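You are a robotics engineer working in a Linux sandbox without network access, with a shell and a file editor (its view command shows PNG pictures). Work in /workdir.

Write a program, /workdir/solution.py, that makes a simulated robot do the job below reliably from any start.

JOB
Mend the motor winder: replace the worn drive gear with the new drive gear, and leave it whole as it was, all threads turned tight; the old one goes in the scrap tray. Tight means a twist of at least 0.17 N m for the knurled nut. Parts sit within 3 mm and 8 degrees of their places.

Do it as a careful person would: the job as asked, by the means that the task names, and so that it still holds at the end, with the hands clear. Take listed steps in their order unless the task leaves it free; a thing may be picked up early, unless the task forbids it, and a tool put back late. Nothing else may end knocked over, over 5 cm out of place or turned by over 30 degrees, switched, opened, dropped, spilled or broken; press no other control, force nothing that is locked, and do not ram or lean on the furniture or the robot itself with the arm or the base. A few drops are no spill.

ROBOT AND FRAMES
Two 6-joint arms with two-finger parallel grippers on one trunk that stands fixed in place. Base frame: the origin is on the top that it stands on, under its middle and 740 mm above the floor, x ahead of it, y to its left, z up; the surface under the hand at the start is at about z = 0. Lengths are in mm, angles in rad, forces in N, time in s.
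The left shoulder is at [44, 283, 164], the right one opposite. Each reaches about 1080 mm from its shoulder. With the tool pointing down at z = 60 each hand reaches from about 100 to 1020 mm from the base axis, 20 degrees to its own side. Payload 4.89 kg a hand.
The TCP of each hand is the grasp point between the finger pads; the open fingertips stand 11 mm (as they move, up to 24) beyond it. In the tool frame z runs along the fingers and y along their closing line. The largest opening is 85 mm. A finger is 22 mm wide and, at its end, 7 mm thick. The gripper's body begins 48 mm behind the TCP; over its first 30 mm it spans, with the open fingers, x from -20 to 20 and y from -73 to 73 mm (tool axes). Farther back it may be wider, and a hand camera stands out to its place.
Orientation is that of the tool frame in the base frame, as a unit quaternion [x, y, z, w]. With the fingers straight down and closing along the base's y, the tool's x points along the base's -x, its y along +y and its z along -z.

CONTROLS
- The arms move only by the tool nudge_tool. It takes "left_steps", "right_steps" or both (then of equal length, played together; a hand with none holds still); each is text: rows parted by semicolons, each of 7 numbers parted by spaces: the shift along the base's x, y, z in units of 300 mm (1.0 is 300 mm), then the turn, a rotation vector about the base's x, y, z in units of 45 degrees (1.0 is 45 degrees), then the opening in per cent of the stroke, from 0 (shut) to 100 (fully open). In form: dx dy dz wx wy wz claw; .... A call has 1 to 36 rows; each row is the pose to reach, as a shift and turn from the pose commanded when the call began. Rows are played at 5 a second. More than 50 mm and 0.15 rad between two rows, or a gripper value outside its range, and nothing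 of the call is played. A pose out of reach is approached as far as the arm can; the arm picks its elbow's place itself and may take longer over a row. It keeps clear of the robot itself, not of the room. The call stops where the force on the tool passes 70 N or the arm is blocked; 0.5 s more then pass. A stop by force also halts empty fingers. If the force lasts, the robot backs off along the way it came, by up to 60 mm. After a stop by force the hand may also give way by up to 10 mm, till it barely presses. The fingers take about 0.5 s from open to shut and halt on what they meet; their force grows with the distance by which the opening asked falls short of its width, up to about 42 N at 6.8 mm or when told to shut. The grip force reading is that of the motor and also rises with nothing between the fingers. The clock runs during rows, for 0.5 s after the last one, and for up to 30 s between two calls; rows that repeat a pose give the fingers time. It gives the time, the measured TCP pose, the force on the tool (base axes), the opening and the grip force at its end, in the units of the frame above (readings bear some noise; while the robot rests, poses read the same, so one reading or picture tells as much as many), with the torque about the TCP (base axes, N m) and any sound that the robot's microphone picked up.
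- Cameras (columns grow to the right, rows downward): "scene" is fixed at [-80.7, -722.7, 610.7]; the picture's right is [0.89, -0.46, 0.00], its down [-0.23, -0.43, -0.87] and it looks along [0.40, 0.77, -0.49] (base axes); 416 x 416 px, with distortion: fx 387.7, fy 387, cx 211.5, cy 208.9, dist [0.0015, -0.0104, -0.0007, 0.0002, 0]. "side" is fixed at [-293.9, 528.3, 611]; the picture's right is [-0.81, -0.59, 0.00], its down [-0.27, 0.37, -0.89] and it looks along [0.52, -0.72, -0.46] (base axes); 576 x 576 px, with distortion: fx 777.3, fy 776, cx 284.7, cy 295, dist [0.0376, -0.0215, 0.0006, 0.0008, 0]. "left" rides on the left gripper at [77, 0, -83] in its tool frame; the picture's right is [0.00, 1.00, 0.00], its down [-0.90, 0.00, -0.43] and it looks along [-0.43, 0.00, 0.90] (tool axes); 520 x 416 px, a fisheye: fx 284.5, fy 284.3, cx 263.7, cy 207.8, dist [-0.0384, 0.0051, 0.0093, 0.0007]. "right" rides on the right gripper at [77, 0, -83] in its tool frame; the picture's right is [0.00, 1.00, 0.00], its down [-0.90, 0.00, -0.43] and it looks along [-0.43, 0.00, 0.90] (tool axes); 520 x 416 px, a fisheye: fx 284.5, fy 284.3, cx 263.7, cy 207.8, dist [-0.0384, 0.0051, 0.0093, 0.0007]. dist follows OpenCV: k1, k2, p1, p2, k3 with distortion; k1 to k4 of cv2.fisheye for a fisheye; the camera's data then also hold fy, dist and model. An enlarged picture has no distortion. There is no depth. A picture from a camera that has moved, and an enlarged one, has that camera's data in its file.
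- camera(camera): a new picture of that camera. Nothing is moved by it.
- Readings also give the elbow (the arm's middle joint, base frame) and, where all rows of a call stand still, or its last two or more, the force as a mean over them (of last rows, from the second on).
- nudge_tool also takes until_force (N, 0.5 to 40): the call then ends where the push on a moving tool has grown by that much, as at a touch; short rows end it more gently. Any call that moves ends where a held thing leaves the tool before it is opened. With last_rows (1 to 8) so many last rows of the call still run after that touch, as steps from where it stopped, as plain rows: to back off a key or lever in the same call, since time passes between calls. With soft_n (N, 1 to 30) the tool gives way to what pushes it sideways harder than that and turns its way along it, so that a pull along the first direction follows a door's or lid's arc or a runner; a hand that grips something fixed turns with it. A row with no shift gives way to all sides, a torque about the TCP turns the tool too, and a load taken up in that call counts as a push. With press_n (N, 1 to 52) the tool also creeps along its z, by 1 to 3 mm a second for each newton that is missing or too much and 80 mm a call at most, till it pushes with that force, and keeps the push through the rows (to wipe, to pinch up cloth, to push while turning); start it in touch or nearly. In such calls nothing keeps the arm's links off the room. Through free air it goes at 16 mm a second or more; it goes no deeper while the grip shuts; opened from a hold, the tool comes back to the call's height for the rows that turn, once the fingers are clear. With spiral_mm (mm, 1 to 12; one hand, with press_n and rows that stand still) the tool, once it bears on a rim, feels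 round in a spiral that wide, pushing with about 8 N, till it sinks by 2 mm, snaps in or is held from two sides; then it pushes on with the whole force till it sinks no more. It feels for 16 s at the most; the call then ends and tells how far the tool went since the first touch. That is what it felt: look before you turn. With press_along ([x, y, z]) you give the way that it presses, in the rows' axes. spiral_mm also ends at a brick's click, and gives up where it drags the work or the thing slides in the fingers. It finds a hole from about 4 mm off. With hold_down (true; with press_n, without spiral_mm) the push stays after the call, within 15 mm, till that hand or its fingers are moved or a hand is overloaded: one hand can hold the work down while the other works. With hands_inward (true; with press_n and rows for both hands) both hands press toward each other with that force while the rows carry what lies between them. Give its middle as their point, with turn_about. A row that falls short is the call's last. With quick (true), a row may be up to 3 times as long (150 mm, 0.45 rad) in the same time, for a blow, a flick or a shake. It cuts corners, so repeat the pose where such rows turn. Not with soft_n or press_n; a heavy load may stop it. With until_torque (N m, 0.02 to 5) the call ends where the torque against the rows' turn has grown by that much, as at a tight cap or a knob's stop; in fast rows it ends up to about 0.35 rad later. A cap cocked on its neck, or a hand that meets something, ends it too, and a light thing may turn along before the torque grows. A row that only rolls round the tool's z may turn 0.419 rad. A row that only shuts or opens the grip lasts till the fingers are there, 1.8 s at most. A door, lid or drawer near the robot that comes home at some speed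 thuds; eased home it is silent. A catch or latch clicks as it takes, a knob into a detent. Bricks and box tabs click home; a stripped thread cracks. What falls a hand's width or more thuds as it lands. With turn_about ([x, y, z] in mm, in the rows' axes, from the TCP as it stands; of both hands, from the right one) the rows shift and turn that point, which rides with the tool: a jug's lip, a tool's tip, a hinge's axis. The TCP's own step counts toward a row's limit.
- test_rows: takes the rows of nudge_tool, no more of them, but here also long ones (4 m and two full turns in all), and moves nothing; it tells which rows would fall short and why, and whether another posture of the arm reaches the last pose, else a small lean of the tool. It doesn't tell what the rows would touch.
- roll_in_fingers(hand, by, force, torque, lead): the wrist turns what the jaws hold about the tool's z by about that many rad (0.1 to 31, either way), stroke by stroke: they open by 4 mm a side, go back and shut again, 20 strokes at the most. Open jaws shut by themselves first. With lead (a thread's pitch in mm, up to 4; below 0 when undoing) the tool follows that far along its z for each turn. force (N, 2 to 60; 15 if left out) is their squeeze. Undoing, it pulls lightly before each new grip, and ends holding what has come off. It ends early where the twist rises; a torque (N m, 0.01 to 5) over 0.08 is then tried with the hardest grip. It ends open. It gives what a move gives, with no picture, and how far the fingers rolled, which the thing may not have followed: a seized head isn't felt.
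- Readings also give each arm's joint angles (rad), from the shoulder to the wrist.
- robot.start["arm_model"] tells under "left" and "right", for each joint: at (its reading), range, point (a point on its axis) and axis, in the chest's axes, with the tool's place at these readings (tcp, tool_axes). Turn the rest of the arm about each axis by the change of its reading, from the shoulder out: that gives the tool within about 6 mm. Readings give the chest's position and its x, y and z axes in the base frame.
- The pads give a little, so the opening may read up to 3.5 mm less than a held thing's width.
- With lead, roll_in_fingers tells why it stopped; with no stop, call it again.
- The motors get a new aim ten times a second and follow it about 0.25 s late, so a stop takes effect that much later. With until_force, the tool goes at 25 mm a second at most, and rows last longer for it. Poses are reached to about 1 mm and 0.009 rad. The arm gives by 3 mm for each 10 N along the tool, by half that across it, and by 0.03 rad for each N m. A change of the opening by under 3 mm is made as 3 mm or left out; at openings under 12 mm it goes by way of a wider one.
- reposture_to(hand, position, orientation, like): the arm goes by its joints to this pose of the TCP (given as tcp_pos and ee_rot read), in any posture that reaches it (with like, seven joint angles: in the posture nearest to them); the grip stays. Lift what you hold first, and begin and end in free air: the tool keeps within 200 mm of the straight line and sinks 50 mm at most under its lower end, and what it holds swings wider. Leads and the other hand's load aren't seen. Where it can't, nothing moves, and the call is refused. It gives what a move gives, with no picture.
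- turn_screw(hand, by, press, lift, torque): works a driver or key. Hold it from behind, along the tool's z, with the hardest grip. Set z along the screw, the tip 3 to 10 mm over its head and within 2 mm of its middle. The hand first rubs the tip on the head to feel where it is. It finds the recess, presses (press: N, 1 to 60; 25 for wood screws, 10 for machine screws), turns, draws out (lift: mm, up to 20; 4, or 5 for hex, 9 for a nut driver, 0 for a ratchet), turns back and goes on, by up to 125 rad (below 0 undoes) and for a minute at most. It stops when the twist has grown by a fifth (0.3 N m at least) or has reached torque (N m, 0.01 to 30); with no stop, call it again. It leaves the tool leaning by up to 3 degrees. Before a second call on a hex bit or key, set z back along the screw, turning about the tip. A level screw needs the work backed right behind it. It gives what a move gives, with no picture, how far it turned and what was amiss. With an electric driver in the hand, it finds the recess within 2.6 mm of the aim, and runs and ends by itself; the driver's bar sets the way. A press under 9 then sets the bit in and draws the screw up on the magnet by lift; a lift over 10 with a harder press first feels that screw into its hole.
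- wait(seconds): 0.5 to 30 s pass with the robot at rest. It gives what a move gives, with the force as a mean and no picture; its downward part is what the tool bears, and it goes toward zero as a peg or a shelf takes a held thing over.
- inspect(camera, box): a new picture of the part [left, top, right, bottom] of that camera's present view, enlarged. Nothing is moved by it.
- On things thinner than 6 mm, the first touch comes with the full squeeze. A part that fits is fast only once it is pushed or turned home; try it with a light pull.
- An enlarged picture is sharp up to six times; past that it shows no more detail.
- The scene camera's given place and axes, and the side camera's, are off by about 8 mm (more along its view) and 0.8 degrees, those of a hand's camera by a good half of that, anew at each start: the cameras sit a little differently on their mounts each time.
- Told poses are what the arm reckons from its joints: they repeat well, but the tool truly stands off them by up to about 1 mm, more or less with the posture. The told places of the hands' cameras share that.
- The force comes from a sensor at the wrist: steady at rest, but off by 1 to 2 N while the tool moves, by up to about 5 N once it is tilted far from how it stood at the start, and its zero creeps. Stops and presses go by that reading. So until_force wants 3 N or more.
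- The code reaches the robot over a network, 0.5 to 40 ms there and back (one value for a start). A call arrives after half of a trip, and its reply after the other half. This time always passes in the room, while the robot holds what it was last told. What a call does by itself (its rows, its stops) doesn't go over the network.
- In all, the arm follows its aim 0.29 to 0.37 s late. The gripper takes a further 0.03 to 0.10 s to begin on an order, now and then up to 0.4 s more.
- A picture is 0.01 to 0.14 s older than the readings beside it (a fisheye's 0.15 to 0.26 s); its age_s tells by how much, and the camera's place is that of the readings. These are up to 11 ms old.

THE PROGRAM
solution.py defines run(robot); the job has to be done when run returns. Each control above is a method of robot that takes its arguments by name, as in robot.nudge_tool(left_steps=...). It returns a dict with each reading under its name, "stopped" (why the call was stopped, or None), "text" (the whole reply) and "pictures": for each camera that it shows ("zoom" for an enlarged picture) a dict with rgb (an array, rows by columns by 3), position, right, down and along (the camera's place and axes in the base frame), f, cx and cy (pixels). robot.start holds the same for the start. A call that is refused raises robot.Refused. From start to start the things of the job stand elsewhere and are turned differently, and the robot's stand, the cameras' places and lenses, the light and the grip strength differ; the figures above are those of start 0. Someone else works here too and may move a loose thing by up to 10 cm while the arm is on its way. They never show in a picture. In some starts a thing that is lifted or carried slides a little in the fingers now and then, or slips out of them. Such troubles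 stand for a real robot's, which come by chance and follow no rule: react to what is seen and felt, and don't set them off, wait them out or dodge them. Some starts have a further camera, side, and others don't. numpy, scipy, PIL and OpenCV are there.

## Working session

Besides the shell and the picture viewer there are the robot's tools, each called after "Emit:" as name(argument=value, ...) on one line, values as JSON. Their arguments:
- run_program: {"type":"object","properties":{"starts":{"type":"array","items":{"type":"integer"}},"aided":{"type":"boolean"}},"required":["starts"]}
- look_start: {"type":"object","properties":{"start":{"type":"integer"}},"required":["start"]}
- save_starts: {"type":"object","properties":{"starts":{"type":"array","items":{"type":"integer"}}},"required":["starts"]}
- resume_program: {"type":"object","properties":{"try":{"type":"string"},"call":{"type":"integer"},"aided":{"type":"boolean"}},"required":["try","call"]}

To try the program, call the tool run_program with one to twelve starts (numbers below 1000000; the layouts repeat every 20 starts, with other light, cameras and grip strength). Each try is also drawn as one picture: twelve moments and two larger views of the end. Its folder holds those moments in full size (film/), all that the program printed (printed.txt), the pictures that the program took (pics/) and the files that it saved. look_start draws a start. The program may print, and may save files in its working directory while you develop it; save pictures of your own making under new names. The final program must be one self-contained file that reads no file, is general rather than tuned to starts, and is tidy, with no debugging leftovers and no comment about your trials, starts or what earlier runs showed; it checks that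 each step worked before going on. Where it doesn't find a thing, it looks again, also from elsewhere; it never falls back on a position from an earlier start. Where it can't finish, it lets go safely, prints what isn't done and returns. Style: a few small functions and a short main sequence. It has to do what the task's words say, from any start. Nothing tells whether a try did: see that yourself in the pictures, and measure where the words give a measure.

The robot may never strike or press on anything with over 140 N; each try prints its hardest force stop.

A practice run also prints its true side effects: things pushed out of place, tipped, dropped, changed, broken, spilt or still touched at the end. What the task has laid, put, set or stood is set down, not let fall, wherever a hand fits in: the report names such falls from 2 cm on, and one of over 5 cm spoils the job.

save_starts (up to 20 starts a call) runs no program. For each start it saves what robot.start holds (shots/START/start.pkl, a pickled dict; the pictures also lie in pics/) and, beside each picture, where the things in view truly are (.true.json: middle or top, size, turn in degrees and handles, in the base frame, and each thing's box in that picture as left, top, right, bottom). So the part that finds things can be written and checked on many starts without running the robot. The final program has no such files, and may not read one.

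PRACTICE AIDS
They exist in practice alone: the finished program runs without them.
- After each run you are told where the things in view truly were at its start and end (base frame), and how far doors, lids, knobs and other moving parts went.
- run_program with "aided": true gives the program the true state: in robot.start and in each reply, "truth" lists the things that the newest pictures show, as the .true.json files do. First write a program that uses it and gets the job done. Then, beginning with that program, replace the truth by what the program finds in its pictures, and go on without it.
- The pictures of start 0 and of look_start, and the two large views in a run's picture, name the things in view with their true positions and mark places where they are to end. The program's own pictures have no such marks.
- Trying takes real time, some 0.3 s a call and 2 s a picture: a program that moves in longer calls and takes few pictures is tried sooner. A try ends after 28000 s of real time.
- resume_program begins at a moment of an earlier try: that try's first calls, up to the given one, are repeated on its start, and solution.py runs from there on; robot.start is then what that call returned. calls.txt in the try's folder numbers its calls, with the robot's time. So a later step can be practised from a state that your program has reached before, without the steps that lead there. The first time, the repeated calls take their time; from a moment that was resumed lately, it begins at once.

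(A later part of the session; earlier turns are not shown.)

```bash
cd /workdir && for r in runs/016_*; do awk '/^=== STEP/{s=$3} s==5 && /FIT GEAR/{print; exit}' $r/log.txt | cut -c1-120; awk '/^=== STEP/{s=$3} (s==8||s==9) && /until_torque/{n[s]++; l[s]=$0} END{for(k in n){split(l[k],a," "); printf "   step %s strokes %d stop %s;",k,n[k],a[7]} print ""}' $r/log.txt; done; grep -n "seat" old/b_016.py | head -30
```

```text
    FIT GEAR 0.72 251.7 38.1 55.0 y0.4 t(0.0 0.0)  from guess -0.2 0.1 0.0 y0.4 t(-0.0 -0.0)  in hand -0.1 0.1 -64.2 y-8
   step 8 strokes 8 stop y126.9;   step 9 strokes 8 stop y113.1;
    FIT GEAR 0.71 202.1 -62.1 55.0 y0.1 t(-0.0 0.0)  from guess -0.6 0.2 -0.0 y0.0 t(-0.0 0.0)  in hand 0.7 1.0 -64.3 y-
   step 8 strokes 8 stop y107.6;   step 9 strokes 8 stop y114.7;
    FIT GEAR 0.71 201.7 -62.0 55.0 y0.2 t(-0.0 -0.0)  from guess -0.0 0.1 -0.0 y0.0 t(-0.0 -0.0)  in hand -0.5 1.2 -64.3
   step 8 strokes 8 stop y110.7;   step 9 strokes 8 stop y119.5;
    FIT GEAR 0.70 252.2 38.4 55.0 y0.0 t(-0.0 0.0)  from guess -0.0 0.2 0.0 y0.0 t(0.0 -0.0)  in hand -0.5 0.3 -64.3 y-9
   step 8 strokes 8 stop y111.3;
    FIT GEAR 0.71 202.3 -61.8 55.0 y0.0 t(-0.0 0.0)  from guess -0.1 -0.0 0.0 y0.0 t(0.0 -0.0)  in hand 1.5 -0.0 -64.5 y
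   step 8 strokes 8 stop y106.5;   step 9 strokes 8 stop y105.4;
    FIT GEAR 0.70 251.9 37.9 55.0 y-0.1 t(-0.0 0.0)  from guess -0.0 -0.2 -0.0 y0.0 t(-0.0 0.0)  in hand 0.6 -0.4 -64.0 
   step 8 strokes 8 stop y123.9;   step 9 strokes 8 stop y123.7;
    FIT GEAR 0.75 201.8 -62.3 55.0 y0.1 t(-0.0 0.0)  from guess -0.5 0.1 0.0 y0.0 t(0.0 -0.0)  in hand 0.1 0.4 -64.9 y-9
   step 8 strokes 8 stop y114.9;   step 9 strokes 8 stop y122.3;
    FIT GEAR 0.73 251.9 -62.1 55.0 y-0.0 t(0.0 -0.0)  from guess -0.0 -0.2 -0.0 y0.0 t(0.0 -0.0)  in hand -0.2 -0.3 -64.
   step 8 strokes 8 stop y108.0;   step 9 strokes 8 stop y122.9;
    FIT GEAR 0.72 201.8 -61.7 55.0 y-0.0 t(0.0 0.0)  from guess -0.1 -0.0 -0.0 y-0.0 t(-0.0 -0.0)  in hand 1.1 -0.5 -64.
   step 8 strokes 8 stop y121.3;   step 9 strokes 8 stop y124.7;
    FIT GEAR 0.70 202.5 -62.1 55.0 y-0.4 t(-0.0 0.0)  from guess -0.3 0.2 0.0 y-0.2 t(-0.0 -0.0)  in hand 0.4 -0.1 -64.6
   step 8 strokes 8 stop y111.3;   step 9 strokes 8 stop y129.0;
    FIT GEAR 0.70 252.3 88.2 55.0 y-0.1 t(-0.0 0.0)  from guess -0.1 0.0 -0.0 y0.0 t(-0.0 -0.0)  in hand 0.4 -0.2 -63.6 
   step 8 strokes 8 stop y123.5;   step 9 strokes 8 stop y134.7;

142:    seat: np.ndarray = None
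277:            part.pose = part.seat = self.winder.pose @ pose(*place)
278:        self.new.seat = self.worn.seat
286:        seats = [] if thing.seat is None else [pose(z=THREAD * (thing.shape is NUT)) @ thing.seat]
288:            for guess in seats + self.candidates(thing, self.survey(overlook, [*TILES, thing.pose[:3, 3] * [1, 1, 0]]))[:6]:
428:        part.seat = raised(part.pose, part.seat[2, 3])
436:        """Thread the held part on to its seat, or to within the depth of it."""
438:        seats = [pose(z=depth) @ part.seat @ pose(yaw=a) for a in np.arange(0, 360, part.symmetry)]
439:        seat = min(seats, key=lambda seat: abs(heading(seat @ inv(self.held)) - part.yaw))
440:        hand.travel(seat @ inv(self.held))
442:            hand.go(pose(z=part.entry - depth + 14) @ seat @ inv(self.held))
444:            hand.go(pose(z=part.entry - depth + 4) @ seat @ inv(self.held))
445:            hand.feel(pose(z=-4) @ seat @ inv(self.held), 6)
446:            if attempt and not self.bears(part, seat):
448:            if self.bears(part, seat):
449:                part.pose = seat
461:        part.pose = pose(*part.seat[:2, 3], part.seat[2, 3] + height, yaw - 15)
482:                part.pose = part.seat
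```

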